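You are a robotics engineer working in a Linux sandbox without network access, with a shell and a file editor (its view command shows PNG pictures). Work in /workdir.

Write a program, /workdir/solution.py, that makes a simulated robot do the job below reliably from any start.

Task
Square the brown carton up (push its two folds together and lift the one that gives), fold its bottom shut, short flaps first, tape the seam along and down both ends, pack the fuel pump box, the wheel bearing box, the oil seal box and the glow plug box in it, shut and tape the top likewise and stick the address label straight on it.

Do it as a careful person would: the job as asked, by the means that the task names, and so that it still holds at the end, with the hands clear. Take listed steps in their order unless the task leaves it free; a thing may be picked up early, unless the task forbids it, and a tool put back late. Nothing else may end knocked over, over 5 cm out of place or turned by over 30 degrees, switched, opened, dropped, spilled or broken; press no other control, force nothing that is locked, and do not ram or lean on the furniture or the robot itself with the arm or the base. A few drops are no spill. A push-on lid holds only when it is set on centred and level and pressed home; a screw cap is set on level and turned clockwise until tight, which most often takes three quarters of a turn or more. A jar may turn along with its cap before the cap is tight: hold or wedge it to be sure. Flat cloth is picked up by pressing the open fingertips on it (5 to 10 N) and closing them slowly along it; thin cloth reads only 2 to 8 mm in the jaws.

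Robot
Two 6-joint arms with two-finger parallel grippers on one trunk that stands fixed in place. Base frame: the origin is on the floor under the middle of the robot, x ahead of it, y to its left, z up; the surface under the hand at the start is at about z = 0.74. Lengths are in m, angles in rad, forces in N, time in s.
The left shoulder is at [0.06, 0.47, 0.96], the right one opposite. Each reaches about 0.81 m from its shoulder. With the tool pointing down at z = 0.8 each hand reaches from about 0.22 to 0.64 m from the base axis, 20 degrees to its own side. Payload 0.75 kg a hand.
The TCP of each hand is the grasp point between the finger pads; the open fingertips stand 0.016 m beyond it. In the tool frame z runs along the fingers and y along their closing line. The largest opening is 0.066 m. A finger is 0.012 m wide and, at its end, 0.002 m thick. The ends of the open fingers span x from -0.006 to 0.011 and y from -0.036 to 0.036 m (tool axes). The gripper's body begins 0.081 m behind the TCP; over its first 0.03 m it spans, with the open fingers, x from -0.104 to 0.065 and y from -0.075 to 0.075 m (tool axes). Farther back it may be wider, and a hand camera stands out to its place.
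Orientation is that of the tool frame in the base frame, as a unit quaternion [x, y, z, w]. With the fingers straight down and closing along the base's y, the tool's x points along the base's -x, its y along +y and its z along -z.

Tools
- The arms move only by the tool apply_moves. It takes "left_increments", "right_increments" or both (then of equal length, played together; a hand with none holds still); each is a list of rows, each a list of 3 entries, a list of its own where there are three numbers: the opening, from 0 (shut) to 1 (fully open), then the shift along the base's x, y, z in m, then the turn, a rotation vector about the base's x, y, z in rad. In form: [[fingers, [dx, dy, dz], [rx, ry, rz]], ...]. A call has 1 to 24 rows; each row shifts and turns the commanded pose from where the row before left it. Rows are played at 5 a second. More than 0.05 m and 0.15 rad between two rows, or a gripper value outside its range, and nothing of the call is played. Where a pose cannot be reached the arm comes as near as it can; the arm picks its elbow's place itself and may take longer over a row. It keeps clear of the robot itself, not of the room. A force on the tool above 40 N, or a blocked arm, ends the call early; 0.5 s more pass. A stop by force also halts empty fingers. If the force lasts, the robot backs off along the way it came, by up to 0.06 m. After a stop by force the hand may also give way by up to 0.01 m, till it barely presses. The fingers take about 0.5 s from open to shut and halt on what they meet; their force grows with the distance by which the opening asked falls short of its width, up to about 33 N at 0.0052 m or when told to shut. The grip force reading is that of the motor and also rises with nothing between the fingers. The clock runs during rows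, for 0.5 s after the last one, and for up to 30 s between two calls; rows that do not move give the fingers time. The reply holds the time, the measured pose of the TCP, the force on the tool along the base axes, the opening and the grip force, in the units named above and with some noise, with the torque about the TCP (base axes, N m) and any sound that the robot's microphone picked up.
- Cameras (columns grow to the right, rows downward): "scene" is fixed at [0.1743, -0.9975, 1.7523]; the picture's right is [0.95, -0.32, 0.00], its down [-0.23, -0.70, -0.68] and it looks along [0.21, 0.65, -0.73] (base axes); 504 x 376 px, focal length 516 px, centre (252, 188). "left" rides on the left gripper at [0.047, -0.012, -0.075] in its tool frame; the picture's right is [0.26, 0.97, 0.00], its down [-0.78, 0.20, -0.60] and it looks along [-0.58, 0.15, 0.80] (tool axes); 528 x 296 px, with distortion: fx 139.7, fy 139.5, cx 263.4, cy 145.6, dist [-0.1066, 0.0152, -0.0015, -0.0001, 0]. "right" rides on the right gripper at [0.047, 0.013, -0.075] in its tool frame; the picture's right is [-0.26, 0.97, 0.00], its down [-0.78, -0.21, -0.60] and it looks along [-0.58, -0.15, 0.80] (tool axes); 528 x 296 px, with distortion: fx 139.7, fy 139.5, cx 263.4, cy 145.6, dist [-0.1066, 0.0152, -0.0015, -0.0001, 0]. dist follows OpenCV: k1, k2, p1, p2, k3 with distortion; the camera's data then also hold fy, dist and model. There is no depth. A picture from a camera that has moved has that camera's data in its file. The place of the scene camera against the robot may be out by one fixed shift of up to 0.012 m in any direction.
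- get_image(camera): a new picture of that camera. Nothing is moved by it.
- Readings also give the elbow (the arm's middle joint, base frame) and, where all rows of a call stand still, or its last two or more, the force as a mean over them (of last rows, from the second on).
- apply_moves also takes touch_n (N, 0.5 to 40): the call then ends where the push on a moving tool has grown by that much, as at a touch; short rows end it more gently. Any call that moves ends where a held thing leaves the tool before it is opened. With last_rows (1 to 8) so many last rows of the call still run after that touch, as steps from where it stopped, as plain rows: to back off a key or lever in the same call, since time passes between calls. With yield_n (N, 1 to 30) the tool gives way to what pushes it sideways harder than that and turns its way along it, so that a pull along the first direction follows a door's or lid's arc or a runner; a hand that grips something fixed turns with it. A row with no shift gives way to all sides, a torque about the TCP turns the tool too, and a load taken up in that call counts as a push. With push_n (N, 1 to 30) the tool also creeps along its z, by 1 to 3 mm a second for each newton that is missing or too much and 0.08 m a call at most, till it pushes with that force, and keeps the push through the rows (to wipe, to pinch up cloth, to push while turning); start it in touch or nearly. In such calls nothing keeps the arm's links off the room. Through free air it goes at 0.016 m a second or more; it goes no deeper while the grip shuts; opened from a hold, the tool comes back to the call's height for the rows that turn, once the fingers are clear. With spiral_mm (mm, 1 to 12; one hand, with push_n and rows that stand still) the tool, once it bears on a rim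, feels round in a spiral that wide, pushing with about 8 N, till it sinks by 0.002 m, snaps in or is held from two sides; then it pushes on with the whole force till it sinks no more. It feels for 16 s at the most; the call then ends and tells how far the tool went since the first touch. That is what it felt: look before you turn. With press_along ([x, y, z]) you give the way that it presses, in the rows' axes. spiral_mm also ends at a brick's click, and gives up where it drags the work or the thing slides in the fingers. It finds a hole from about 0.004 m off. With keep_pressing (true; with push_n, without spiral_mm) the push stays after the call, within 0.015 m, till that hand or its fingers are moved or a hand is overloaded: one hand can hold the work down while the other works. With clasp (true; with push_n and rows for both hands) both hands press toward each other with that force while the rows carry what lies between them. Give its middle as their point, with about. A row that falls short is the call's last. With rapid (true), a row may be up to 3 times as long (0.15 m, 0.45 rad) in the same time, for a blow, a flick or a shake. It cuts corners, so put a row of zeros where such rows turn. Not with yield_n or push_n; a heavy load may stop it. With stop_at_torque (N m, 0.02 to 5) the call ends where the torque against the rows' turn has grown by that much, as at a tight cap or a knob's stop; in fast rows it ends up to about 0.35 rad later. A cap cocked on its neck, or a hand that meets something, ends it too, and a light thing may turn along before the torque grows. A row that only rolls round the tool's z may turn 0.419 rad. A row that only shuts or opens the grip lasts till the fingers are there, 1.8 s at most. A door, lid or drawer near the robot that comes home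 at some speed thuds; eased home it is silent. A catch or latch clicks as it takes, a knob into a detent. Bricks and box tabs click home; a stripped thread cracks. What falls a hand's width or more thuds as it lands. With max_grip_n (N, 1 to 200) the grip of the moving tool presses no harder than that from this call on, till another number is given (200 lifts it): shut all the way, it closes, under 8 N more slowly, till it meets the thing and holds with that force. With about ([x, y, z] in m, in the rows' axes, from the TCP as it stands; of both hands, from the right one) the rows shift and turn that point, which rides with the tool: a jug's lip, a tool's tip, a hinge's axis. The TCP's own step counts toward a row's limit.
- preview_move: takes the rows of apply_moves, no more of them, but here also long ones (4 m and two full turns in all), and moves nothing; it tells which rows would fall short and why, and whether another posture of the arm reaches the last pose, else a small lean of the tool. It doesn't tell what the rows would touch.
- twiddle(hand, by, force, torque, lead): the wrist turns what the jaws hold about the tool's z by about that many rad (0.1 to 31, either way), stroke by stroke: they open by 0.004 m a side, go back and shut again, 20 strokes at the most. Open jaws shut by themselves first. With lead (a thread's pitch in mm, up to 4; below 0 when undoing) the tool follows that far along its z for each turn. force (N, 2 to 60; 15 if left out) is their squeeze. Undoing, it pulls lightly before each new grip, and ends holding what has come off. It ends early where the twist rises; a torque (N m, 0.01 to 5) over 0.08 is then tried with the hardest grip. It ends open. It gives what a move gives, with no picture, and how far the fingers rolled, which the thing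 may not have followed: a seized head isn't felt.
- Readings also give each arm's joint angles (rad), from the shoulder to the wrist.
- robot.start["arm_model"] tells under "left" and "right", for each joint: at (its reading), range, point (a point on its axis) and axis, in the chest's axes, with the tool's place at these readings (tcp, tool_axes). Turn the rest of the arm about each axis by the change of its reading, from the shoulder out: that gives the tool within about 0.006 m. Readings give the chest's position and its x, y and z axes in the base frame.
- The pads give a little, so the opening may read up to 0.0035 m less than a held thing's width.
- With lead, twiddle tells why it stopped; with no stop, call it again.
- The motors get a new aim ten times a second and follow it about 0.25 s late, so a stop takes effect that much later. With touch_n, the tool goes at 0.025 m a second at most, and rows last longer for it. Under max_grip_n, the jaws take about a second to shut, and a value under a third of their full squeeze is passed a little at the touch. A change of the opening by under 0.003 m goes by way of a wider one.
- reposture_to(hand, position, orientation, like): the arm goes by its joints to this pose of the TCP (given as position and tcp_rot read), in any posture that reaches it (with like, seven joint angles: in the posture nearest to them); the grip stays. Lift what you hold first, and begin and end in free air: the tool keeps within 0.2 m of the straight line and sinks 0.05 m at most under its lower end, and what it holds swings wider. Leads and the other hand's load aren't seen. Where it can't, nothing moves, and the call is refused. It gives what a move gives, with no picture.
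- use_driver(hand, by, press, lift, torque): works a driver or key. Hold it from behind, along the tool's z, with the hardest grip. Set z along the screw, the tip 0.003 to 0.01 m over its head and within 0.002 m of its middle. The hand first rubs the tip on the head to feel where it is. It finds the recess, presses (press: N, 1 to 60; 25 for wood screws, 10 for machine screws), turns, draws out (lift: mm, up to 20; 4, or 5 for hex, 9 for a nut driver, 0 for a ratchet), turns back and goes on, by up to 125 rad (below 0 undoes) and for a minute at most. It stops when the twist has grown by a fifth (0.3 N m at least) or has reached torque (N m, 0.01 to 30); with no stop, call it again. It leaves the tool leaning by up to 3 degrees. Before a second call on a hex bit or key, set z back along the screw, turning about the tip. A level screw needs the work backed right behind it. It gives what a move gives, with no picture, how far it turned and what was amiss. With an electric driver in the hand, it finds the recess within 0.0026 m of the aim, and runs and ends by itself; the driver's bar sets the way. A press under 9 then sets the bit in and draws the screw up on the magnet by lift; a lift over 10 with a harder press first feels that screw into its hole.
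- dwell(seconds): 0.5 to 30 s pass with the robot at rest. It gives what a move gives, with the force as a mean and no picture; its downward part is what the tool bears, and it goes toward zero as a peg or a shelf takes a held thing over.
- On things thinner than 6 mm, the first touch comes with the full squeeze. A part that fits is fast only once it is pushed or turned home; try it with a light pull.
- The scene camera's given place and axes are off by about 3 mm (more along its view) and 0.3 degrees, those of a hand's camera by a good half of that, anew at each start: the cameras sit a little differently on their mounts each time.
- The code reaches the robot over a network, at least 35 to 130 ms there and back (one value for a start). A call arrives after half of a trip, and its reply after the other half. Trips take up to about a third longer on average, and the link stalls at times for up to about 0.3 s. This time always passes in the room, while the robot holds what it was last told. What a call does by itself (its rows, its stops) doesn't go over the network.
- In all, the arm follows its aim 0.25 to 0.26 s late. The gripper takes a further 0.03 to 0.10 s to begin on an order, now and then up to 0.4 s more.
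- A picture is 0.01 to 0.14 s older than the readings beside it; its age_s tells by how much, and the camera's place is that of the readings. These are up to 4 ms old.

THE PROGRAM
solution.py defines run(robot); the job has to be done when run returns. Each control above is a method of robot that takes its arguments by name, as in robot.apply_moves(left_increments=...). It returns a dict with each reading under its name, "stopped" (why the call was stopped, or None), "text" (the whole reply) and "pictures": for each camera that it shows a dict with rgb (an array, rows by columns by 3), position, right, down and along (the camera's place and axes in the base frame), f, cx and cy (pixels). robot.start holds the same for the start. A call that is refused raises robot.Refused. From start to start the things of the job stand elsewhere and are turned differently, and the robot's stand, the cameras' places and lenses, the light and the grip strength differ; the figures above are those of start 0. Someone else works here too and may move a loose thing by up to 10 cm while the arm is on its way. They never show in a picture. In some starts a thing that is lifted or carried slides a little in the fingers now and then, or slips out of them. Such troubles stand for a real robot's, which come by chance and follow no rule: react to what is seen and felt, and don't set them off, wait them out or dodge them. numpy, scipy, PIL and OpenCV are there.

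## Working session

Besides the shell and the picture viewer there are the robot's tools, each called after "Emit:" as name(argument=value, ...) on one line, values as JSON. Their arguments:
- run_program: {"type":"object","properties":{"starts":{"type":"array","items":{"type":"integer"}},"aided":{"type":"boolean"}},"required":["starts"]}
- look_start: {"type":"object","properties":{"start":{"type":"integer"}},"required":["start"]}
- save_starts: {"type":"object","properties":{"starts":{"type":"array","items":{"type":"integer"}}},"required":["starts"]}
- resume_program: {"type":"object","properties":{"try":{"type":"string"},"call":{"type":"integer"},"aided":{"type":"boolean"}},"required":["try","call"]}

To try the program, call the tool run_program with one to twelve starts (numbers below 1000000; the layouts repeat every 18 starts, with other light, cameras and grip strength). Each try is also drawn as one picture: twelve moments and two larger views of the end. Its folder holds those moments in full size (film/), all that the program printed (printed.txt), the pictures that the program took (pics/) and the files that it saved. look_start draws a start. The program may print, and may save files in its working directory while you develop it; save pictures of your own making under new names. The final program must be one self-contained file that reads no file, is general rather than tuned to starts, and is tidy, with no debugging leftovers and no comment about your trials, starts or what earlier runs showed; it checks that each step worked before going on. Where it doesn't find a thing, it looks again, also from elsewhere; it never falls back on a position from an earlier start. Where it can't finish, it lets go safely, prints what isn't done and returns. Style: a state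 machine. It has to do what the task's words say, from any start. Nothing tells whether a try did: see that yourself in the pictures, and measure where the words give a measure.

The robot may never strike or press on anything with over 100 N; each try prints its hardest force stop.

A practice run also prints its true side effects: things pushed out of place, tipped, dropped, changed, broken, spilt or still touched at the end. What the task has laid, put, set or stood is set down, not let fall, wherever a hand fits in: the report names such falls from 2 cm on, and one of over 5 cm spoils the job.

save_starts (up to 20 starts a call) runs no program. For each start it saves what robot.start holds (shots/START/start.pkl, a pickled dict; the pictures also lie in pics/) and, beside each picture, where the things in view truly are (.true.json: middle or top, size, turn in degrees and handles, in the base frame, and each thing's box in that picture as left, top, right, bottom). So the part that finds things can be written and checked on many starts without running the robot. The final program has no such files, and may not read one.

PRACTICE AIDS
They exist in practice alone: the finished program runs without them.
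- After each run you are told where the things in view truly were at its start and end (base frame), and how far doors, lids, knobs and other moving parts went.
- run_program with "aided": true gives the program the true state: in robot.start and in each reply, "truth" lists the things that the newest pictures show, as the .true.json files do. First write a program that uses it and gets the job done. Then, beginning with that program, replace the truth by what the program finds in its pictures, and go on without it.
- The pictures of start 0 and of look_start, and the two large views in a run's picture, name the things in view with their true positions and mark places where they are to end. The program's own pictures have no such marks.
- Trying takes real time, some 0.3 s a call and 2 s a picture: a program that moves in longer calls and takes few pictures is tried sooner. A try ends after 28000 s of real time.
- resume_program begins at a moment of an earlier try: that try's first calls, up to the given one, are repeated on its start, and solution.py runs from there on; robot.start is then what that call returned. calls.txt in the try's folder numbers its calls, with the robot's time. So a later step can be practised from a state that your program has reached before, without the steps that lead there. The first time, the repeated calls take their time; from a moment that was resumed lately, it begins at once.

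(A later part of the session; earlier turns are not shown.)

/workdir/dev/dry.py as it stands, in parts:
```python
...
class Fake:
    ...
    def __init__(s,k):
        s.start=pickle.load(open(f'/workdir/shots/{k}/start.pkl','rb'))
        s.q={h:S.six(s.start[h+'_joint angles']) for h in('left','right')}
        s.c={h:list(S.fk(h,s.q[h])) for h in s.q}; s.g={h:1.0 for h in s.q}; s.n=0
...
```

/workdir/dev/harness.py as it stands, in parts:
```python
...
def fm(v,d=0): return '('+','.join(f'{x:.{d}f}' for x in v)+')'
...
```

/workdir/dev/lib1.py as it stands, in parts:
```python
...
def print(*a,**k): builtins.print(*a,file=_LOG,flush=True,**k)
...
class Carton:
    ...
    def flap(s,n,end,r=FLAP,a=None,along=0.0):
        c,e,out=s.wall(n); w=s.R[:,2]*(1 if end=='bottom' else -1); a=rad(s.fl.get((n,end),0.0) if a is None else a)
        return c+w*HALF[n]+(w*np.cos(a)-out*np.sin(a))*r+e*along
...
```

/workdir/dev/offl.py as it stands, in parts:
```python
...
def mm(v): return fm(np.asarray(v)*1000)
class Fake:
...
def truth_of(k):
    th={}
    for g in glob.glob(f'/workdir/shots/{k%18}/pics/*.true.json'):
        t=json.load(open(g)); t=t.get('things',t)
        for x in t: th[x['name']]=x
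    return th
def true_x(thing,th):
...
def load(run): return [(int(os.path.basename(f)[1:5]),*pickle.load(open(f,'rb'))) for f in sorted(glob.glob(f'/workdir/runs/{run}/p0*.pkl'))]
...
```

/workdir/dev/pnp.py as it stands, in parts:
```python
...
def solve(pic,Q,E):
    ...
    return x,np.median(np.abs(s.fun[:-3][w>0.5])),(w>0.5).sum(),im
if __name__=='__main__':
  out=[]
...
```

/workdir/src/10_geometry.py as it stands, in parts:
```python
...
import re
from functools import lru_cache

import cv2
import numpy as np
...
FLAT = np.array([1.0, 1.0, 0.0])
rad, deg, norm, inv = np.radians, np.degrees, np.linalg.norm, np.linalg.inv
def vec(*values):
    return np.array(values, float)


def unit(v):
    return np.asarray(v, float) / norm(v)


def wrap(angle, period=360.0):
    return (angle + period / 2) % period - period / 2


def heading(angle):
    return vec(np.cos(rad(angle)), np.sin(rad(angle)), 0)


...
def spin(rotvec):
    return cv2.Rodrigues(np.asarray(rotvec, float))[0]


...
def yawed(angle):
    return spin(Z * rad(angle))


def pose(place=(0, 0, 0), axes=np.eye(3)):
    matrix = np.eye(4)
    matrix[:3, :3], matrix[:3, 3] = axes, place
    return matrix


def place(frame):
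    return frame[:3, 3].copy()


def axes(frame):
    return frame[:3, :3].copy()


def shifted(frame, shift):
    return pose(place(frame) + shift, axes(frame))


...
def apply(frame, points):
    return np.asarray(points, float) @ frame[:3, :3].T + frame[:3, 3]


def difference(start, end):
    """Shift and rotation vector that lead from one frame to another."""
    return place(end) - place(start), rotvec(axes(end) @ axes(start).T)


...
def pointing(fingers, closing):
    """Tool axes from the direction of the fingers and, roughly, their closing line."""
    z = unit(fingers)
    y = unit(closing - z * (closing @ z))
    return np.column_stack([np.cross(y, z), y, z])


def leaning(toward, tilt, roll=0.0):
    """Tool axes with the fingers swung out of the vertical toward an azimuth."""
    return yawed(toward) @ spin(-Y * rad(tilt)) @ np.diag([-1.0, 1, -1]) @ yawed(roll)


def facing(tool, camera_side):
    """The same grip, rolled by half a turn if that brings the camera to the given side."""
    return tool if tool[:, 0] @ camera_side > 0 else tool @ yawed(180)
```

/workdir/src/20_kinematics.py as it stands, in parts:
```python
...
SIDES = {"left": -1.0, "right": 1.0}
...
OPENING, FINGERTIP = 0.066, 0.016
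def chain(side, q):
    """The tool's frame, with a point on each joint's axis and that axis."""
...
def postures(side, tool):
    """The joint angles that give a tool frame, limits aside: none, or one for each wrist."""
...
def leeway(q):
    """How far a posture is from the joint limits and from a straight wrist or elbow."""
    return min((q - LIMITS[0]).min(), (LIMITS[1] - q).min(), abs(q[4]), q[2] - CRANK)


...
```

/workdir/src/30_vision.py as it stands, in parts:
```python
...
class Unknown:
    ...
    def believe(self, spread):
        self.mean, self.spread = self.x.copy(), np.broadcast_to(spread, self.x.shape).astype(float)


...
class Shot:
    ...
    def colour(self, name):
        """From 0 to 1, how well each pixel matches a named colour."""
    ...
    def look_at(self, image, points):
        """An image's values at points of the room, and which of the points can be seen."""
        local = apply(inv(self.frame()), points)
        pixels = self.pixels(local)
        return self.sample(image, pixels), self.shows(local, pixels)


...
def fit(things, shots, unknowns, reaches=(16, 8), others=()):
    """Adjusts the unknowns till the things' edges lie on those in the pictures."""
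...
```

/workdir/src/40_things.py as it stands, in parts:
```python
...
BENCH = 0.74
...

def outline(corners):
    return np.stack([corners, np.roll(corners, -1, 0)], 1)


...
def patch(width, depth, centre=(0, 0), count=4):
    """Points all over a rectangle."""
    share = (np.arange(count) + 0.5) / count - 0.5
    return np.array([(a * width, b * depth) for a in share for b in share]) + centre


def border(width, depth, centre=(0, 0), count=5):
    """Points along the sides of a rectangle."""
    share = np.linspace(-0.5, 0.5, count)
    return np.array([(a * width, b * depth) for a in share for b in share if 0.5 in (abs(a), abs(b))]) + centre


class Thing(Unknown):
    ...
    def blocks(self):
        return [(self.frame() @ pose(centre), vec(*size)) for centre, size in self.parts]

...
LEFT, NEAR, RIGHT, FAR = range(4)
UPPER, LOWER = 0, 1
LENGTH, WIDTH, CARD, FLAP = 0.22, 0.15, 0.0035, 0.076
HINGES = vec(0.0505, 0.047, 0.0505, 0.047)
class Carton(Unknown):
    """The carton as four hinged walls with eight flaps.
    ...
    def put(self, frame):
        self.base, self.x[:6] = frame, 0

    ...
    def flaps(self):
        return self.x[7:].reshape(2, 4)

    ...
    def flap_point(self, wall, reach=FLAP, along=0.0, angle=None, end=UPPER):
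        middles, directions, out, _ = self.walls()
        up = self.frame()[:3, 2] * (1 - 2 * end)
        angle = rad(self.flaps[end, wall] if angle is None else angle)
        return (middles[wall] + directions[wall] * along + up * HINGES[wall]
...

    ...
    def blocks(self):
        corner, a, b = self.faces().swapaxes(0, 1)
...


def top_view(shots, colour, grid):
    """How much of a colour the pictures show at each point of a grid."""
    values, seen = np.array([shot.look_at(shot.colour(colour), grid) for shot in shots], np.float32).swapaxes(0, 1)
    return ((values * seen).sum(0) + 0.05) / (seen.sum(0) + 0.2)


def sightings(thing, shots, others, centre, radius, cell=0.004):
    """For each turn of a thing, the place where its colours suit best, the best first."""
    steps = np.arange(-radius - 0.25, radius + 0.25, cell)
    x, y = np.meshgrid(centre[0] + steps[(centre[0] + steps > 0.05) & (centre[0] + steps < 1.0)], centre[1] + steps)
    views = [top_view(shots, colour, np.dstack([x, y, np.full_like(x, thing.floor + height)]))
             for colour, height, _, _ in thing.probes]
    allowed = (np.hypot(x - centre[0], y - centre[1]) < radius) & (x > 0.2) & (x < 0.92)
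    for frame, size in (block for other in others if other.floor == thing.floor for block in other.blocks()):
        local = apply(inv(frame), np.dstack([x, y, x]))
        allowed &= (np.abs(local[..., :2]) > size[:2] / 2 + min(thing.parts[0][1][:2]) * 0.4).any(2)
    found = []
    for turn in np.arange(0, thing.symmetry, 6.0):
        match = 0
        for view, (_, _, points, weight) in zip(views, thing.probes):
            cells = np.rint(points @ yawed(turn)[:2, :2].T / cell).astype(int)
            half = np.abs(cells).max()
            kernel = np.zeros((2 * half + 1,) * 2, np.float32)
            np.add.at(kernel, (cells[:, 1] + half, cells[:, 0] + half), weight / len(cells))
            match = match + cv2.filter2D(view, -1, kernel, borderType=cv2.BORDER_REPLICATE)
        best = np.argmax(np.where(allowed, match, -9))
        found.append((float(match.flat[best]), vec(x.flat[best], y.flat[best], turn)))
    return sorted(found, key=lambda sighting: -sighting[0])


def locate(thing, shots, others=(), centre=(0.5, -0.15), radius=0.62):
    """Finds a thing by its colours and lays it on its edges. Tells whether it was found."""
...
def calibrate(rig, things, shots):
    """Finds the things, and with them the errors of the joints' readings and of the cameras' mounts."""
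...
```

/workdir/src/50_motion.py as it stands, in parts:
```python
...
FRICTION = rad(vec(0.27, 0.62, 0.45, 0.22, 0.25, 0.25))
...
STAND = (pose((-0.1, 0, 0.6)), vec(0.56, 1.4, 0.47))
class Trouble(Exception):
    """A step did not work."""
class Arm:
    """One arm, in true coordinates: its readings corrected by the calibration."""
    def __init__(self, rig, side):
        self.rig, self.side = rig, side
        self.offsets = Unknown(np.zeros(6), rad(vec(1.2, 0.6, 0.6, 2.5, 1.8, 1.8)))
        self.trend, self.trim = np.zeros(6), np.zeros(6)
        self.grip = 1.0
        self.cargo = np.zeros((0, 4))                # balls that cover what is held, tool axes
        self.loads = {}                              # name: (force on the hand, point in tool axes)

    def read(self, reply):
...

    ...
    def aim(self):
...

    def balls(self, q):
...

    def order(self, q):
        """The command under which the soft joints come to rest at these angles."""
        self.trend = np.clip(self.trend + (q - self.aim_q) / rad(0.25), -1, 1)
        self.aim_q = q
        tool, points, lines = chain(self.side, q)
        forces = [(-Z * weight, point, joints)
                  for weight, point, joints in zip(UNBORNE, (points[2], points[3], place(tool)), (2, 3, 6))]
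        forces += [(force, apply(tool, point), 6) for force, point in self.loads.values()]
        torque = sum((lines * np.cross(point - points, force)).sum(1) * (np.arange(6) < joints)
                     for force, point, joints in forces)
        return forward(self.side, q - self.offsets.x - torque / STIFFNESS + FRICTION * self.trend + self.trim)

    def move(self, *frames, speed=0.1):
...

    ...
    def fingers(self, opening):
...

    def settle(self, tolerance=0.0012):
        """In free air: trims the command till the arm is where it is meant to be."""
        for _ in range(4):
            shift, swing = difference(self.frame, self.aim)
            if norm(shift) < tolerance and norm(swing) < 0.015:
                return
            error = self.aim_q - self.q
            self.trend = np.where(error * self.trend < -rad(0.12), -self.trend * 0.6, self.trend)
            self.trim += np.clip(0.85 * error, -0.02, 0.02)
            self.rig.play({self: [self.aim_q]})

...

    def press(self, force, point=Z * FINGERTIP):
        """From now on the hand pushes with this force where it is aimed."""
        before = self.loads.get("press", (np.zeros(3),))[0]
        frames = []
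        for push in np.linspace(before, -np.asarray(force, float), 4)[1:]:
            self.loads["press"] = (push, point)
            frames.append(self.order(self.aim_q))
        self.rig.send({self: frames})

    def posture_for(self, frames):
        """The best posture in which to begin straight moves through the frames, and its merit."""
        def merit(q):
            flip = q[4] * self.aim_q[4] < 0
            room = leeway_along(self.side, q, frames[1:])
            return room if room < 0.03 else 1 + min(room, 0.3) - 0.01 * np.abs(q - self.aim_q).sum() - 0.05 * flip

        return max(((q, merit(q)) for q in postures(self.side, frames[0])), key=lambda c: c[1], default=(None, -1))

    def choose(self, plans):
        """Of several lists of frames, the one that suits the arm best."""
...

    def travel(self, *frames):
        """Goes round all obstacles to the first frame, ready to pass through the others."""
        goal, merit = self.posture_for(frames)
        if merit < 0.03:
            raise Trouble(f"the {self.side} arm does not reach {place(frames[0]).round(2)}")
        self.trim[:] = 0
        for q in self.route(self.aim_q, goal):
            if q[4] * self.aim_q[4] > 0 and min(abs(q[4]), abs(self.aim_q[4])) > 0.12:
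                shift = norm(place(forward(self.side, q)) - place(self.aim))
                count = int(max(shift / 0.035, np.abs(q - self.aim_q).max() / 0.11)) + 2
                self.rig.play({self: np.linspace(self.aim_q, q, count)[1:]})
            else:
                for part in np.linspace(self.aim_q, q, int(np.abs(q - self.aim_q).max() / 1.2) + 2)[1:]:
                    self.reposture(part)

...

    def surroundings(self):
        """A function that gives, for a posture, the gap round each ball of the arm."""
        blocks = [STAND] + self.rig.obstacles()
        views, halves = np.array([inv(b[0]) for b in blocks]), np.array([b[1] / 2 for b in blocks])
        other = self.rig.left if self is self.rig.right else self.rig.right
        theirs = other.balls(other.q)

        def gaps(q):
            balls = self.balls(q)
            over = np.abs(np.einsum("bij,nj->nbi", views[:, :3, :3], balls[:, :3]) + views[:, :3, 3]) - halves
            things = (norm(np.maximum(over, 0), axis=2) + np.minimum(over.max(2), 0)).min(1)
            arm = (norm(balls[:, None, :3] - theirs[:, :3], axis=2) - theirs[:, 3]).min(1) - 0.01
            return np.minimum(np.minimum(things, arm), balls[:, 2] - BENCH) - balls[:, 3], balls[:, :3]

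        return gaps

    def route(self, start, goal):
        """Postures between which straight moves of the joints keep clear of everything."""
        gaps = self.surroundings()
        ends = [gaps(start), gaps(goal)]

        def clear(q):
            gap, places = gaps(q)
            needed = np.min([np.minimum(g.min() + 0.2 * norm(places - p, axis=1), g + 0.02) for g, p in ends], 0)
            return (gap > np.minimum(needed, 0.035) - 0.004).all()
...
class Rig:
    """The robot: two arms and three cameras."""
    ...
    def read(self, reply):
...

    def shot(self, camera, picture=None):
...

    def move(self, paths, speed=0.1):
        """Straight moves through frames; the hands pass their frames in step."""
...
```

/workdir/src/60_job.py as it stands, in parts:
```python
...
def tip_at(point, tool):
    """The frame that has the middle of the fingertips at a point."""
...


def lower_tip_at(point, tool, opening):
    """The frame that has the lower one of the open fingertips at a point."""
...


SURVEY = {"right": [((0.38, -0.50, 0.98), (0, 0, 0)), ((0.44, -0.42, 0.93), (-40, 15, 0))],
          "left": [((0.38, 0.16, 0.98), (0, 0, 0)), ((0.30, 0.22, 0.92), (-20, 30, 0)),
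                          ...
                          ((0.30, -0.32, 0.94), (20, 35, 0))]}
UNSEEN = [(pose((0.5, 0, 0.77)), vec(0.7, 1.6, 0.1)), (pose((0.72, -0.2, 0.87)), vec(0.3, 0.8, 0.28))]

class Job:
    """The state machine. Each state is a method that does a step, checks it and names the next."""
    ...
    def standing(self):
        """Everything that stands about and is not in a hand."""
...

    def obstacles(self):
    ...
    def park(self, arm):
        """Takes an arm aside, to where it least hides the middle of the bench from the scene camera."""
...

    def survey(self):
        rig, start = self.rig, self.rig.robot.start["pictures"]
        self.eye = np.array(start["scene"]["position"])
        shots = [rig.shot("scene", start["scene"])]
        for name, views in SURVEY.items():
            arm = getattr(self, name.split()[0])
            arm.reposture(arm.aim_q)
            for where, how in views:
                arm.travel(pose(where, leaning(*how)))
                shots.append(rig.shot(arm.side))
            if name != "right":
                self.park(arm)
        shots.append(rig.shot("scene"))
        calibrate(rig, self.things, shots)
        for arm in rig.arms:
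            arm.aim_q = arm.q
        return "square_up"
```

```bash
cd /workdir; python3 - <<'EOF'
import re
p='src/50_motion.py'; s=open(p).read()
s=s.replace('''        self.trend, self.trim = np.zeros(6), np.zeros(6)
        self.grip''','''        self.trend, self.trim, self.friction = np.zeros(6), np.zeros(6), FRICTION
        self.grip''')
s=s.replace("+ FRICTION * self.trend + self.trim)","+ self.friction * self.trend + self.trim)")
a=s.index('    def settle('); b=s.index('    def press(')
s=s[:a]+'''    def settle(self, along=None, tolerance=0.0012):
        """Trims the command till the arm is where it is meant to be, or so along one free direction."""
        for _ in range(4):
            shift, swing = difference(self.frame, self.aim)
            if along is not None:
                shift, swing = along * (shift @ along), np.zeros(3)
            if norm(shift) < tolerance and norm(swing) < 0.015:
                return
            _, points, lines = chain(self.side, self.q)
            rates = np.vstack([np.cross(lines, place(self.frame) - points).T, lines.T * 0.1])
            error = np.linalg.solve(rates.T @ rates + 1e-4 * np.eye(6), rates.T @ np.r_[shift, swing * 0.1])
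            error = np.clip(0.85 * error, -0.02, 0.02)
            self.trend = np.where(error * self.trend < -rad(0.12), -self.trend * 0.6, self.trend)
            friction = np.clip(self.friction + 0.4 * error * self.trend, 0.5 * FRICTION, 1.6 * FRICTION)
            self.trim += error - (friction - self.friction) * self.trend
            self.friction = friction
            self.rig.play({self: [self.aim_q]})

    def feel(self, direction, limit, force=4.0, step=0.003):
        """Steps on till something pushes back; tells whether it did."""
        self.shift(direction * step)
        free = min(-self.force @ direction, 3.0)
        for _ in range(int(limit / step)):
            if -self.force @ direction > free + force:
                return True
            self.shift(direction * step)
        return False

    def touch(self, direction, limit, what, force=4.0):
        if not self.feel(direction, limit, force):
            raise Trouble(f"the {self.side} hand did not meet {what}")

'''+s[b:]
s=s.replace('''        self.trim[:] = 0
        for q in self.route''','''        self.trim, self.friction = np.zeros(6), FRICTION
        for q in self.route''')
a=s.index('    def surroundings('); b=s.index('    def route(')
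s=s[:a]+'''    def surroundings(self):
        """A function that gives, for a posture, the gap round each ball of the arm."""
        distance = distance_to([STAND] + self.rig.obstacles())
        other = self.rig.left if self is self.rig.right else self.rig.right
        theirs = other.balls(other.q)

        def gaps(q):
            places, radii = np.hsplit(self.balls(q), [3])
            arm = (norm(places[:, None] - theirs[:, :3], axis=2) - theirs[:, 3]).min(1) - 0.01
            return np.min([distance(places), arm, places[:, 2] - BENCH], 0) - radii[:, 0], places

        return gaps

'''+s[b:]
open(p,'w').write(s)

p='src/40_things.py'; s=open(p).read()
s=s.replace('''def outline(corners):''','''def distance_to(blocks):
    """A function that gives for points how far they are from the nearest block."""
    views, halves = np.array([inv(b[0]) for b in blocks]), np.array([b[1] / 2 for b in blocks])

    def distance(points):
        over = np.abs(np.einsum("bij,nj->nbi", views[:, :3, :3], points) + views[:, :3, 3]) - halves
        return (norm(np.maximum(over, 0), axis=2) + np.minimum(over.max(2), 0)).min(1)

    return distance


def outline(corners):''')
s=s.replace('''def sightings(''','''def bench_edge(shots):
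    """The x of the bench's near edge."""
    x, y = np.meshgrid(np.arange(0.12, 0.4, 0.003), np.linspace(-0.5, 0.15, 60))
    grid = np.dstack([x, y, np.full_like(x, BENCH)])
    values, seen = np.array([shot.look_at(shot.colour("brown"), grid) for shot in shots], float).swapaxes(0, 1)
    return x[0, np.argmax(np.cumsum(((0.45 - values) * seen).sum((0, 1))))]


def sightings(''')
open(p,'w').write(s)

p='src/60_job.py'; s=open(p).read()
s=s.replace('''SURVEY = {''','''def raised(frame, height):
    return shifted(frame, Z * height)


def level(points, height):
    return np.column_stack([points, np.full(len(points), height)])


def carton_axes(turn, rise):
    """The carton's axes with its length along an azimuth and its UPPER flaps raised out of the level."""
    return yawed(turn) @ spin(X * rad(90 - rise))


def into_flap(carton, slant):
    """Tool axes for a pinch on an UPPER long flap, from the carton's axes."""
    along, across, up = carton.T
    return facing(pointing(-up * np.cos(rad(slant)) - along * np.sin(rad(slant)), across), -along)


SURVEY = {''')
s=s.replace('''        calibrate(rig, self.things, shots)
''','''        calibrate(rig, self.things, shots)
        self.edge = bench_edge([shots[0], shots[-1]])
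''').replace('return "square_up"','return "lay_out"')
s=s.replace('''    def survey(self):''','''    def look(self, *cameras):
        return [self.rig.shot(camera) for camera in cameras]

    def room(self, *ignored):
        """A function that gives for points how far they are from the things on the bench."""
        return distance_to([block for thing in self.standing() if thing not in ignored for block in thing.blocks()])

    def find_again(self, thing, *cameras):
        """Looks where a thing is now; tells how far it is from where it was."""
        before, shots = thing.x.copy(), self.look(*cameras)
        others = [other for other in self.standing() if other is not thing]
        if not (locate(thing, shots, others, before, 0.13) or locate(thing, shots, others)):
            raise Trouble(f"the {thing.name} is not in sight")
        thing.x[2] = before[2] + wrap(thing.x[2] - before[2], thing.symmetry)
        return norm(thing.x[:2] - before[:2])

    def follow(self, *cameras, shift=0.008, turn=2.5, corner=0.0, flaps=0.0, aloft=False):
        """Lays the carton's model on new pictures."""
        carton, shots = self.carton, self.look(*cameras)
        carton.put(carton.frame())
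        carton.believe(np.r_[vec(1, 1, aloft) * shift, vec(aloft, aloft, 1) * turn, corner,
                             np.broadcast_to(flaps, 4), np.zeros(4)])
        others = [thing for thing in self.standing() if thing is not carton]
        fit([carton], shots, [carton], (14, 8), others)
        support = fit([carton], shots, [carton] + [shot.play for shot in shots if shot.side], (), others).support()
        carton.quality = support.sum() / (len(support) + 5)

    def survey(self):''')
s+='''
    # -------- squaring the carton up

    def lay_out(self):
        """Drags the flat carton, if need be, to where the right hand has room at its near rim."""
        flat, arm, room = self.flat, self.right, self.room(self.flat)
        rim = level(border(*flat.parts[0][1][:2], count=25), 0.004)

        def after(change):
            return pose(place(flat.frame()) + vec(*change[:2], 0), yawed(flat.x[2] + change[2]))

        def cost(change):
            frame = after(change)
            cramped = max(0.325 - apply(frame, HOOK)[0], 0)
            crowded = max(0.006 - room(apply(frame, rim)).min(), 0) if any(change) else 0
            return norm(change[:2]) + 0.002 * abs(change[2]) + 0.05 * any(change) + 8 * cramped + 50 * crowded

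        for _ in range(3):
            change = min(product(np.arange(0, 0.125, 0.005), np.arange(-4, 5) * 0.01, np.arange(-4, 5) * 3), key=cost)
            if not any(change):
                break
            grip = pose(Z * (0.0125 + FINGERTIP), leaning(90, 0))
            arm.grip = 1.0
            arm.travel(raised(flat.frame() @ grip, 0.1), flat.frame() @ grip, after(change) @ grip)
            if self.find_again(flat, "right", "scene") > 0.012:
                continue
            arm.move(raised(flat.frame() @ grip, 0.01))
            arm.touch(-Z, 0.025, "the flat carton")
            arm.press(-Z * 4 + unit(vec(*change[:2], 1e-9)) * FLAT * 3)
            arm.move(raised(after(change) @ grip, place(arm.aim)[2] - place(after(change) @ grip)[2]), speed=0.05)
            arm.let_up(Z * 0.14)
            flat.x += change
            self.find_again(flat, "right", "scene")
        return "take_flap"

    def take_flap(self):
        """The left hand holds the flat carton down; the right one works a finger under its upper long flap."""
        flat, left, right = self.flat, self.left, self.right
        tool = into_flap(carton_axes(flat.x[2], 40), 25)

        def hook(along, depth, height):
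            return lower_tip_at(apply(flat.frame(), HOOK + (along, depth, height)), tool, 0.45)

        def hold(x, y, toward, tilt):
            frame = tip_at(apply(flat.frame(), (x, y, 0.008)), leaning(toward, tilt))
            return [raised(frame, 0.1), raised(frame, -0.01)]

        above, below = left.choose([hold(x, y, toward, tilt) for x, y in ((-0.11, 0), (-0.13, -0.03), (-0.14, -0.06))
                                    for toward in (-60, -80) for tilt in (35, 45, 55)])
        left.grip, right.grip = 1.0, 0.45
        left.travel(above, below)
        right.travel(hook(0, -0.02, 0.09), hook(0, -0.01, 0), hook(0.06, 0.02, 0.01), hook(0.06, 0, 0.2), SHOWN)
        if self.find_again(flat, "left", "right", "scene") > 0.015:
            return "lay_out"
        self.rig.move({left: [raised(below, 0.022)], right: [hook(0, -0.009, 0.01)]})
        left.touch(-Z, 0.03, "the flat carton")
        left.press(-Z * 10)
        right.settle()
        right.touch(-Z, 0.025, "the bench")
        floor = place(right.frame)[2] - place(hook(0, 0, 0))[2]
        right.move(hook(0, -0.009, floor + 0.001))
        inward = flat.frame()[:3, 1]
        right.touch(inward, 0.035, "the carton's rim", force=3)
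        rim = (place(right.frame) - place(hook(0, 0, 0))) @ inward
        right.move(hook(0, rim + 0.008, floor + 0.007), speed=0.02)
        right.settle(Z)
        right.move(hook(-0.012, rim + 0.016, floor + 0.007), hook(0.062, rim + 0.028, floor + 0.008), speed=0.03)
        right.grip = 0.0
        right.move(hook(0.062, rim + 0.012, floor + 0.014), speed=0.04)
        right.fingers(0.0)
        if not 0.0008 < right.width < 0.0048:
            raise Trouble("the right hand did not get hold of one flap alone")
        left.let_up(Z * 0.12)
        self.park(left)
        return "lift"

    def lift(self):
        right = self.right
        right.move(raised(right.aim, 0.2), SHOWN)
        self.flat.found = False
        carton = self.carton = Carton(pose(place(SHOWN), carton_axes(-135, 33)), 5.5)
        carton.flaps[UPPER, RIGHT] = -7
        carton.put(shifted(carton.frame(), place(right.frame) - carton.flap_point(RIGHT, FLAP, 0.035)))
        self.follow("right", "left", "scene", shift=0.01, turn=4, corner=1.5, flaps=vec(0, 0, 4, 0), aloft=True)
        return "square_up"

    def square_up(self):
        """With a long wall's flap in each hand, pushes the folds together till the carton stays square."""
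        carton, left, right = self.carton, self.left, self.right

        def pinch(back):
            tool = into_flap(axes(carton.frame()), -35)
            return pose(carton.flap_point(LEFT, FLAP, 0.055) - tool[:, 2] * back, tool)

        left.grip = 0.3
        left.travel(pinch(0.1), pinch(0))
        for back in (0.05, 0.035):
            left.move(pinch(back))
            self.follow("left", "right", "scene", shift=0.005, turn=2, corner=1, flaps=vec(0, 0, 3, 0), aloft=True)
        left.move(pinch(0.022))
        left.settle()
        left.move(pinch(-0.006), speed=0.04)
        left.fingers(0.0)
        if not 0.0008 < left.width < 0.0048:
            raise Trouble("the left hand did not get hold of the lower flap")
        start, frame, corner = {left: left.aim, right: right.aim}, axes(carton.frame()), carton.x[6]

        def shear(angles):
            shifts = [frame @ (heading(angle) - heading(corner)) * WIDTH for angle in angles]
            self.rig.move({left: [shifted(start[left], -shift * 0.15) for shift in shifts],
                           right: [shifted(start[right], shift * 0.85) for shift in shifts]}, speed=0.07)
            return shifts[-1]

        shear(np.linspace(corner, 142, 18)[1:])
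        shift = shear(np.linspace(142, 88, 8)[1:])
        left.fingers(0.35)
        away = -frame[:, 2] * 0.03
        self.rig.move({left: [shifted(left.aim, -left.aim[:3, 2] * 0.03)], right: [shifted(right.aim, away)]})
        carton.x[6] = 86
        carton.put(shifted(carton.frame(), shift * 0.35 + away))
        self.follow("left", "right", "scene", shift=0.01, turn=3, corner=5, flaps=vec(0, 0, 3, 0), aloft=True)
        self.park(left)
        return "stand_up"

    def workplace(self):
        """The middle of the carton while it is worked on: on the bench, with room round it and for the gun."""
        room = self.room(self.carton)
        walls = level(border(LENGTH, WIDTH, count=8), BENCH + 0.02) @ yawed(COURSE).T
        roll = heading(COURSE) * -0.2 + Z * (BENCH + 0.1)

        def cost(middle):
            return (norm(middle - vec(0.39, -0.2, 0)) + 6 * max(self.edge + 0.115 - middle[0], 0)
                    + 3 * max(0.06 - room(walls + middle).min(), 0) + 4 * max(0.075 - room([roll + middle])[0], 0))

        return min(level(patch(0.1, 0.1, (0.385, -0.21), 20), 0), key=cost)

    def stand_up(self):
        """Stands the carton on its top flaps."""
        carton, arm = self.carton, self.right
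        goal = pose(self.workplace() + Z * (BENCH + HINGES[LEFT] + FLAP), yawed(COURSE + (90 - carton.x[6]) * 0.5))
        for height in (0.09, 0.018):
            hold = inv(arm.frame) @ carton.frame()
            arm.move(raised(goal, height) @ inv(hold))
            carton.put(arm.frame @ hold)
            self.follow("right", "left", "scene", shift=0.006, turn=3, corner=2, flaps=vec(0, 0, 3, 0), aloft=True)
        arm.move(raised(goal, 0.004) @ inv(inv(arm.frame) @ carton.frame()), speed=0.04)
        arm.touch(-Z, 0.025, "the bench", force=3)
        arm.fingers(0.45)
        arm.shift(-arm.aim[:3, 2] * 0.07)
        carton.put(goal)
        self.follow("right", "left", "scene", corner=2, flaps=vec(0, 0, 3, 0))
        return "fold_short"
'''
s=s.replace('''UNSEEN =''','''HOOK = vec(0.012, -0.1258, 0)          # where, on the flat carton, a finger first meets its rim
SHOWN = pose((0.31, -0.2, 1.07), into_flap(carton_axes(-135, 40), 25))
COURSE = 150                           # the azimuth of the carton's length while it is worked on
UNSEEN =''')
open(p,'w').write(s)

p='src/50_motion.py'; s=open(p).read()
s=s.replace('''    def posture_for(''','''    def let_up(self, shift):
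        """Ends a push and moves away."""
        if "press" in self.loads:
            self.press(np.zeros(3))
        self.shift(shift)

    def posture_for(''')
open(p,'w').write(s)
p='src/10_geometry.py'; s=open(p).read()
s=s.replace("from functools import lru_cache\n","from functools import lru_cache\nfrom itertools import product\n"); open(p,'w').write(s)
EOF
cat > dev/dry2.py <<'EOF'
"""kinematic dry run: python dry2.py layouts... ; perfect tracking, no vision"""
import glob,json,pickle,sys,time,os,traceback
exec(''.join(open(f).read() for f in sorted(glob.glob('/workdir/src/[0-9]*.py'))))
_o=open('/workdir/dev/offl.py').read().split('\n'); exec('\n'.join(_o[2:]))
WORLD=pickle.load(open('/workdir/dev/world.pkl','rb')) if os.path.exists('/workdir/dev/world.pkl') else {}
class St: pass
def note(rig,arms):
    for a in arms:
        a.read_q=a.aim_q.copy(); a.width=max(a.grip*OPENING,getattr(a,'fakew',0.0024))
        St.lee[a.side]=min(St.lee[a.side],leeway(a.aim_q))
    b=[a.balls(a.aim_q) for a in rig.arms]
    St.gap=min(St.gap,(norm(b[0][:,None,:3]-b[1][:,:3],axis=2)-b[0][:,None,3]-b[1][:,3]).min())
    d=distance_to([STAND]); St.stand=min(St.stand,min((d(x[:,:3])-x[:,3]).min() for x in b))
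    j=St.job; ts=[t for t in j.standing() if t is not j.carton and t is not j.flat and t is not getattr(j,'target',None)]
    for t in ts:
        d=distance_to(t.blocks()); g=min((d(x[:,:3])-x[:,3]).min() for x in b)
        if g<St.th[0]: St.th=(g,t.name[:4])
def play(s,joints):
    for qs in zip(*joints.values()):
        for a,q in zip(joints,qs): a.aim_q=np.array(q)
        note(s,joints); St.rows+=1
Rig.play=play; Rig.send=lambda s,c:None
def rep(s,q): s.aim_q=q; s.read_q=q.copy(); St.rep+=1
Arm.reposture=rep; Arm.settle=lambda *a,**k:None
def feel(s,d,limit,*a,**k): s.shift(d*limit*0.45); return True
Arm.feel=feel
Job.follow=lambda *a,**k:None; Job.find_again=lambda *a,**k:0.0; Job.look=lambda *a:[]
if os.path.exists('/workdir/dev/drypatch.py'): exec(open('/workdir/dev/drypatch.py').read())
def dry(k,verbose):
    st=pickle.load(open(f'/workdir/shots/{k}/start.pkl','rb')); job=St.job=Job(Fake(st)); th=truth_of(k); job.rig.robot.dwell=lambda **k:st
    job.eye=np.array(st['pictures']['scene']['position']); job.edge=bench_edge([job.rig.shot('scene',st['pictures']['scene'])])
    for t in job.things:
        x=true_x(t,th); x=WORLD.get(k,{}).get(t.name) if x is None else x
        t.found=True; t.x=np.array(x if x is not None else (0.5,-0.55,8) if t is job.gun else (0.79,-0.2,-90),float)
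    for a in job.rig.arms: a.aim_q=a.read_q=a.posture_for([pose((0.36,-0.27*SIDES[a.side],1.03),leaning(0,10))])[0]
    state='lay_out'; out=f'{k} edge {job.edge:.3f}: '; n=0
    while hasattr(job,state) and n<60:
        St.lee={'left':9,'right':9}; St.gap=St.stand=9; St.th=(9,''); St.rep=St.rows=0; n+=1
        try: nx=getattr(job,state)()
        except Trouble as e: out+=f'\n   !! {state}: {e} line {[f.lineno for f in traceback.extract_tb(e.__traceback__)][1]}'; break
        if verbose or min(St.lee.values())<0.08 or St.gap<0.012 or St.stand<0.01 or St.th[0]<0.008:
            out+=f"\n   {state}: lee {min(St.lee['left'],1):.2f} {min(St.lee['right'],1):.2f} arms {min(St.gap,1)*1000:.0f} stand {min(St.stand,1)*1000:.0f} {St.th[1]} {min(St.th[0],1)*1000:.0f} rep {St.rep} rows {St.rows}"
        if nx=='fold_short' and state=='stand_up': out+=f' at {mm(place(job.carton.frame())[:2])} flat {mm(job.flat.x[:2])}'
        state=nx
    print(out,flush=True)
if __name__=='__main__':
    v='-v' in sys.argv
    for k in [int(a) for a in sys.argv[1:] if a!='-v'] or range(18): dry(k,v)
EOF
time python3 dev/dry2.py -v 12 4; time python3 dev/dry2.py
```

```text
12 edge 0.198: 
   lay_out: lee 1.00 0.58 arms 344 stand 85 leaf 66 rep 0 rows 29
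   take_flap: lee 0.32 0.45 arms 45 stand -30 oil  4 rep 0 rows 86
   lift: lee 1.00 0.41 arms 322 stand -14 whee 214 rep 0 rows 16
   !! square_up: the right arm does not reach [ 0.42 -0.17  1.16] line 1228
4 edge 0.294: 
   lay_out: lee 1.00 1.00 arms 1000 stand 1000  1000 rep 0 rows 0
   !! take_flap: the right arm does not reach [ 0.33 -0.27  0.85] line 1166
0 edge 0.297: 
   !! take_flap: the right arm does not reach [ 0.3  -0.32  0.85] line 1166
1 edge 0.249: 
   take_flap: lee 0.32 0.41 arms 45 stand -4 oil  37 rep 2 rows 73
   lift: lee 1.00 0.06 arms 416 stand 33 tape 153 rep 0 rows 19
   square_up: lee 0.46 0.33 arms 2 stand 85 addr 233 rep 0 rows 107 at (388,-202) flat (455,-202)
2 edge 0.306: 
   !! take_flap: the right arm does not reach [ 0.32 -0.27  0.85] line 1166
3 edge 0.297: 
   take_flap: lee 0.21 0.57 arms 79 stand -4 whee -4 rep 0 rows 85
   lift: lee 1.00 0.44 arms 322 stand 0 glow 246 rep 0 rows 16
   !! square_up: the right arm does not reach [ 0.42 -0.17  1.16] line 1228
4 edge 0.294: 
   !! take_flap: the right arm does not reach [ 0.33 -0.27  0.85] line 1166
5 edge 0.243: 
   !! take_flap: the right arm does not reach [ 0.28 -0.32  0.85] line 1166
6 edge 0.291: 
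   !! take_flap: the right arm does not reach [ 0.34 -0.26  0.85] line 1166
7 edge 0.249: 
   !! take_flap: the right arm does not reach [ 0.32 -0.27  0.85] line 1166
8 edge 0.243: 
   take_flap: lee 0.35 0.32 arms 48 stand -6 whee 32 rep 0 rows 87
   !! square_up: the right arm does not reach [ 0.42 -0.17  1.16] line 1228
9 edge 0.198: 
   !! take_flap: the right arm does not reach [ 0.3  -0.26  0.85] line 1166
10 edge 0.246: 
   take_flap: lee 0.08 0.31 arms 53 stand 66 whee 5 rep 0 rows 90
   !! lift: the right arm does not reach [ 0.39 -0.29  1.01] line 1193
11 edge 0.243: 
   take_flap: lee 0.32 0.41 arms 45 stand -4 whee 19 rep 2 rows 71
   lift: lee 1.00 0.06 arms 322 stand 33 tape 153 rep 0 rows 19
   square_up: lee 0.46 0.33 arms 2 stand 85 addr 231 rep 0 rows 107 at (388,-202) flat (455,-202)
12 edge 0.198: 
   take_flap: lee 0.32 0.45 arms 45 stand -30 oil  4 rep 0 rows 86
   lift: lee 1.00 0.41 arms 322 stand -14 whee 214 rep 0 rows 16
   !! square_up: the right arm does not reach [ 0.42 -0.17  1.16] line 1228
13 edge 0.288: 
   take_flap: lee 0.32 0.47 arms 111 stand 0 oil  67 rep 2 rows 61
   !! lift: the right arm does not reach [ 0.36 -0.27  0.99] line 1193
14 edge 0.261: 
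   !! take_flap: the right arm does not reach [ 0.31 -0.24  0.85] line 1166
15 edge 0.249: 
   take_flap: lee 0.39 0.45 arms 48 stand -4 whee 12 rep 2 rows 70
   lift: lee 1.00 0.03 arms 322 stand 38 tape 159 rep 0 rows 19
   square_up: lee 0.46 0.33 arms 2 stand 85 fuel 233 rep 0 rows 107 at (388,-202) flat (450,-179)
16 edge 0.288: 
   take_flap: lee 0.31 0.57 arms 110 stand 0 oil  4 rep 2 rows 64
   square_up: lee 0.46 0.33 arms 2 stand 85 addr 249 rep 0 rows 107 at (402,-202) flat (475,-152)
17 edge 0.243: 
   !! take_flap: the right arm does not reach [ 0.34 -0.29  0.85] line 1166
real	0m2.779s
user	0m2.879s
sys	0m0.061s

real	0m18.736s
user	0m18.860s
sys	0m0.084s
```

```bash
cd /workdir; cat > /tmp/a.py <<'EOF'
import sys; sys.argv=['']; __name__='x'
exec(open('/workdir/dev/dry2.py').read())
def P(tag,side,f): print(f'{tag:26s}',*[fm(deg(q)) for q in postures(side,f)])
for psi in (15,25):
  print('psi',psi)
  for c in ((0.455,-0.2,-90),(0.45,-0.3,-90),(0.544,-0.266,-83),(0.453,-0.195,-59),(0.461,-0.216,-119)):
    F=pose((*c[:2],0.74),yawed(c[2])); t=into_flap(carton_axes(c[2],40),psi)
    for z in (0,0.09): P(f'{c} {z}','right',lower_tip_at(apply(F,HOOK+(0.03,0,z)),t,0.45))
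  for rise in (40,25):
   for p in ((0.31,-0.2,1.07),(0.33,-0.22,1.03),(0.29,-0.22,1.0)):
    A=carton_axes(-135,rise); S=pose(p,into_flap(A,psi)); B=carton_axes(-135,rise-7); print('rise',rise,p)
    for th in (5,90,142):
        sh=B@(heading(th)-heading(5))*0.15
        c=Carton(pose(p,B),5.5); c.flaps[0,2]=-7; c.put(shifted(c.frame(),vec(*p)-c.flap_point(RIGHT,FLAP,0.035)))
        l=pose(c.flap_point(LEFT,FLAP,0.055)-sh*0.3,into_flap(B,-35))
        if psi==25: print('   ',th,*[fm(deg(q)) for q in postures('right',shifted(S,sh*0.7))][:1],'L',*[fm(deg(q)) for q in postures('left',l)])
  P('stand','right',pose((0.39-0.01,-0.2-0.08,0.993),into_flap(carton_axes(150,98),psi)))
EOF
python3 /tmp/a.py
```

```text
psi 15
(0.455, -0.2, -90) 0       (55,31,148,-144,51,-78) (55,31,148,36,-51,102)
(0.455, -0.2, -90) 0.09    (55,6,151,-126,35,-101) (55,6,151,54,-35,79)
(0.45, -0.3, -90) 0        (32,34,162,-169,68,-74) (32,34,162,11,-68,106)
(0.45, -0.3, -90) 0.09     (32,-2,165,-162,35,-84) (32,-2,165,18,-35,96)
(0.544, -0.266, -83) 0     (18,32,144,171,47,-77) (18,32,144,-9,-47,103)
(0.544, -0.266, -83) 0.09  (18,9,146,166,27,-70) (18,9,146,-14,-27,110)
(0.453, -0.195, -59) 0     (13,31,148,142,51,-77) (13,31,148,-38,-51,103)
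(0.453, -0.195, -59) 0.09  (13,7,150,125,35,-53) (13,7,150,-55,-35,127)
(0.461, -0.216, -119) 0    (70,36,125,-85,51,-102) (70,36,125,95,-51,78)
(0.461, -0.216, -119) 0.09 (70,19,127,-74,53,-121) (70,19,127,106,-53,59)
rise 40 (0.31, -0.2, 1.07)
rise 40 (0.33, -0.22, 1.03)
rise 40 (0.29, -0.22, 1.0)
rise 25 (0.31, -0.2, 1.07)
rise 25 (0.33, -0.22, 1.03)
rise 25 (0.29, -0.22, 1.0)
stand                      (36,-5,110,-12,62,-108) (36,-5,110,168,-62,72)
psi 25
(0.455, -0.2, -90) 0       (47,34,152,-166,60,-69) (47,34,152,14,-60,111)
(0.455, -0.2, -90) 0.09    (47,6,155,-159,37,-79) (47,6,155,21,-37,101)
(0.45, -0.3, -90) 0        (17,38,162,168,74,-76) (17,38,162,-12,-74,104)
(0.45, -0.3, -90) 0.09     (17,0,167,162,42,-66) (17,0,167,-18,-42,114)
(0.544, -0.266, -83) 0     (9,34,142,149,51,-68) (9,34,142,-31,-51,112)
(0.544, -0.266, -83) 0.09  (9,12,145,137,35,-51) (9,12,145,-43,-35,129)
(0.453, -0.195, -59) 0     (6,34,143,121,52,-67) (6,34,143,-59,-52,113)
(0.453, -0.195, -59) 0.09  (6,11,146,105,45,-43) (6,11,146,-75,-45,137)
(0.461, -0.216, -119) 0    (69,35,132,-105,50,-85) (69,35,132,75,-50,95)
(0.461, -0.216, -119) 0.09 (69,16,135,-91,48,-106) (69,16,135,89,-48,74)
rise 40 (0.31, -0.2, 1.07)
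    5 (73,-5,110,-56,79,-150) L (59,33,64,50,31,-127) (59,33,64,-130,-31,53)
    90 (60,8,79,-53,79,-173) L (64,33,72,55,22,-132) (64,33,72,-125,-22,48)
    142 (60,27,57,-52,80,-175) L (68,37,62,40,24,-115) (68,37,62,-140,-24,65)
rise 40 (0.33, -0.22, 1.03)
    5 (69,-5,118,-58,71,-145) L (58,42,57,52,31,-130) (58,42,57,-128,-31,50)
    90 (56,7,88,-54,71,-169) L (63,41,65,59,22,-137) (63,41,65,-121,-22,43)
    142 (56,25,68,-53,72,-170) L (67,46,54,43,24,-119) (67,46,54,-137,-24,61)
rise 40 (0.29, -0.22, 1.0)
    5 (76,-5,124,-58,73,-136) L (62,39,69,63,23,-141) (62,39,69,-117,-23,39)
    90 (61,4,98,-56,71,-160) L (67,40,73,75,16,-152) (67,40,73,-105,-16,28)
    142 (61,21,79,-56,71,-161) L (71,44,63,52,16,-127) (71,44,63,-128,-16,53)
rise 25 (0.31, -0.2, 1.07)
    5 (77,-1,113,-67,86,-146) L (59,33,73,91,21,-177) (59,33,73,-89,-21,3)
    90 (66,11,80,-67,84,-170) L (65,36,76,112,18,163) (65,36,76,-68,-18,-17)
    142 (64,29,60,-67,83,-173) L (68,38,69,97,13,180) (68,38,69,-83,-13,-0)
rise 25 (0.33, -0.22, 1.03)
    5 (73,0,120,-70,79,-140) L (58,41,66,95,22,180) (58,41,66,-85,-22,-0)
    90 (62,10,89,-69,77,-164) L (64,44,69,113,19,162) (64,44,69,-67,-19,-18)
    142 (61,27,70,-69,77,-166) L (67,47,61,99,14,178) (67,47,61,-81,-14,-2)
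rise 25 (0.29, -0.22, 1.0)
    5 (80,2,125,-67,82,-132) L (62,40,76,117,21,157) (62,40,76,-63,-21,-23)
    90 (67,8,98,-69,80,-156) L (68,44,76,137,20,139) (68,44,76,-43,-20,-41)
    142 (65,25,80,-70,78,-158) L (71,46,68,132,14,145) (71,46,68,-48,-14,-35)
stand                      (42,-6,114,-25,59,-96) (42,-6,114,155,-59,84)
```

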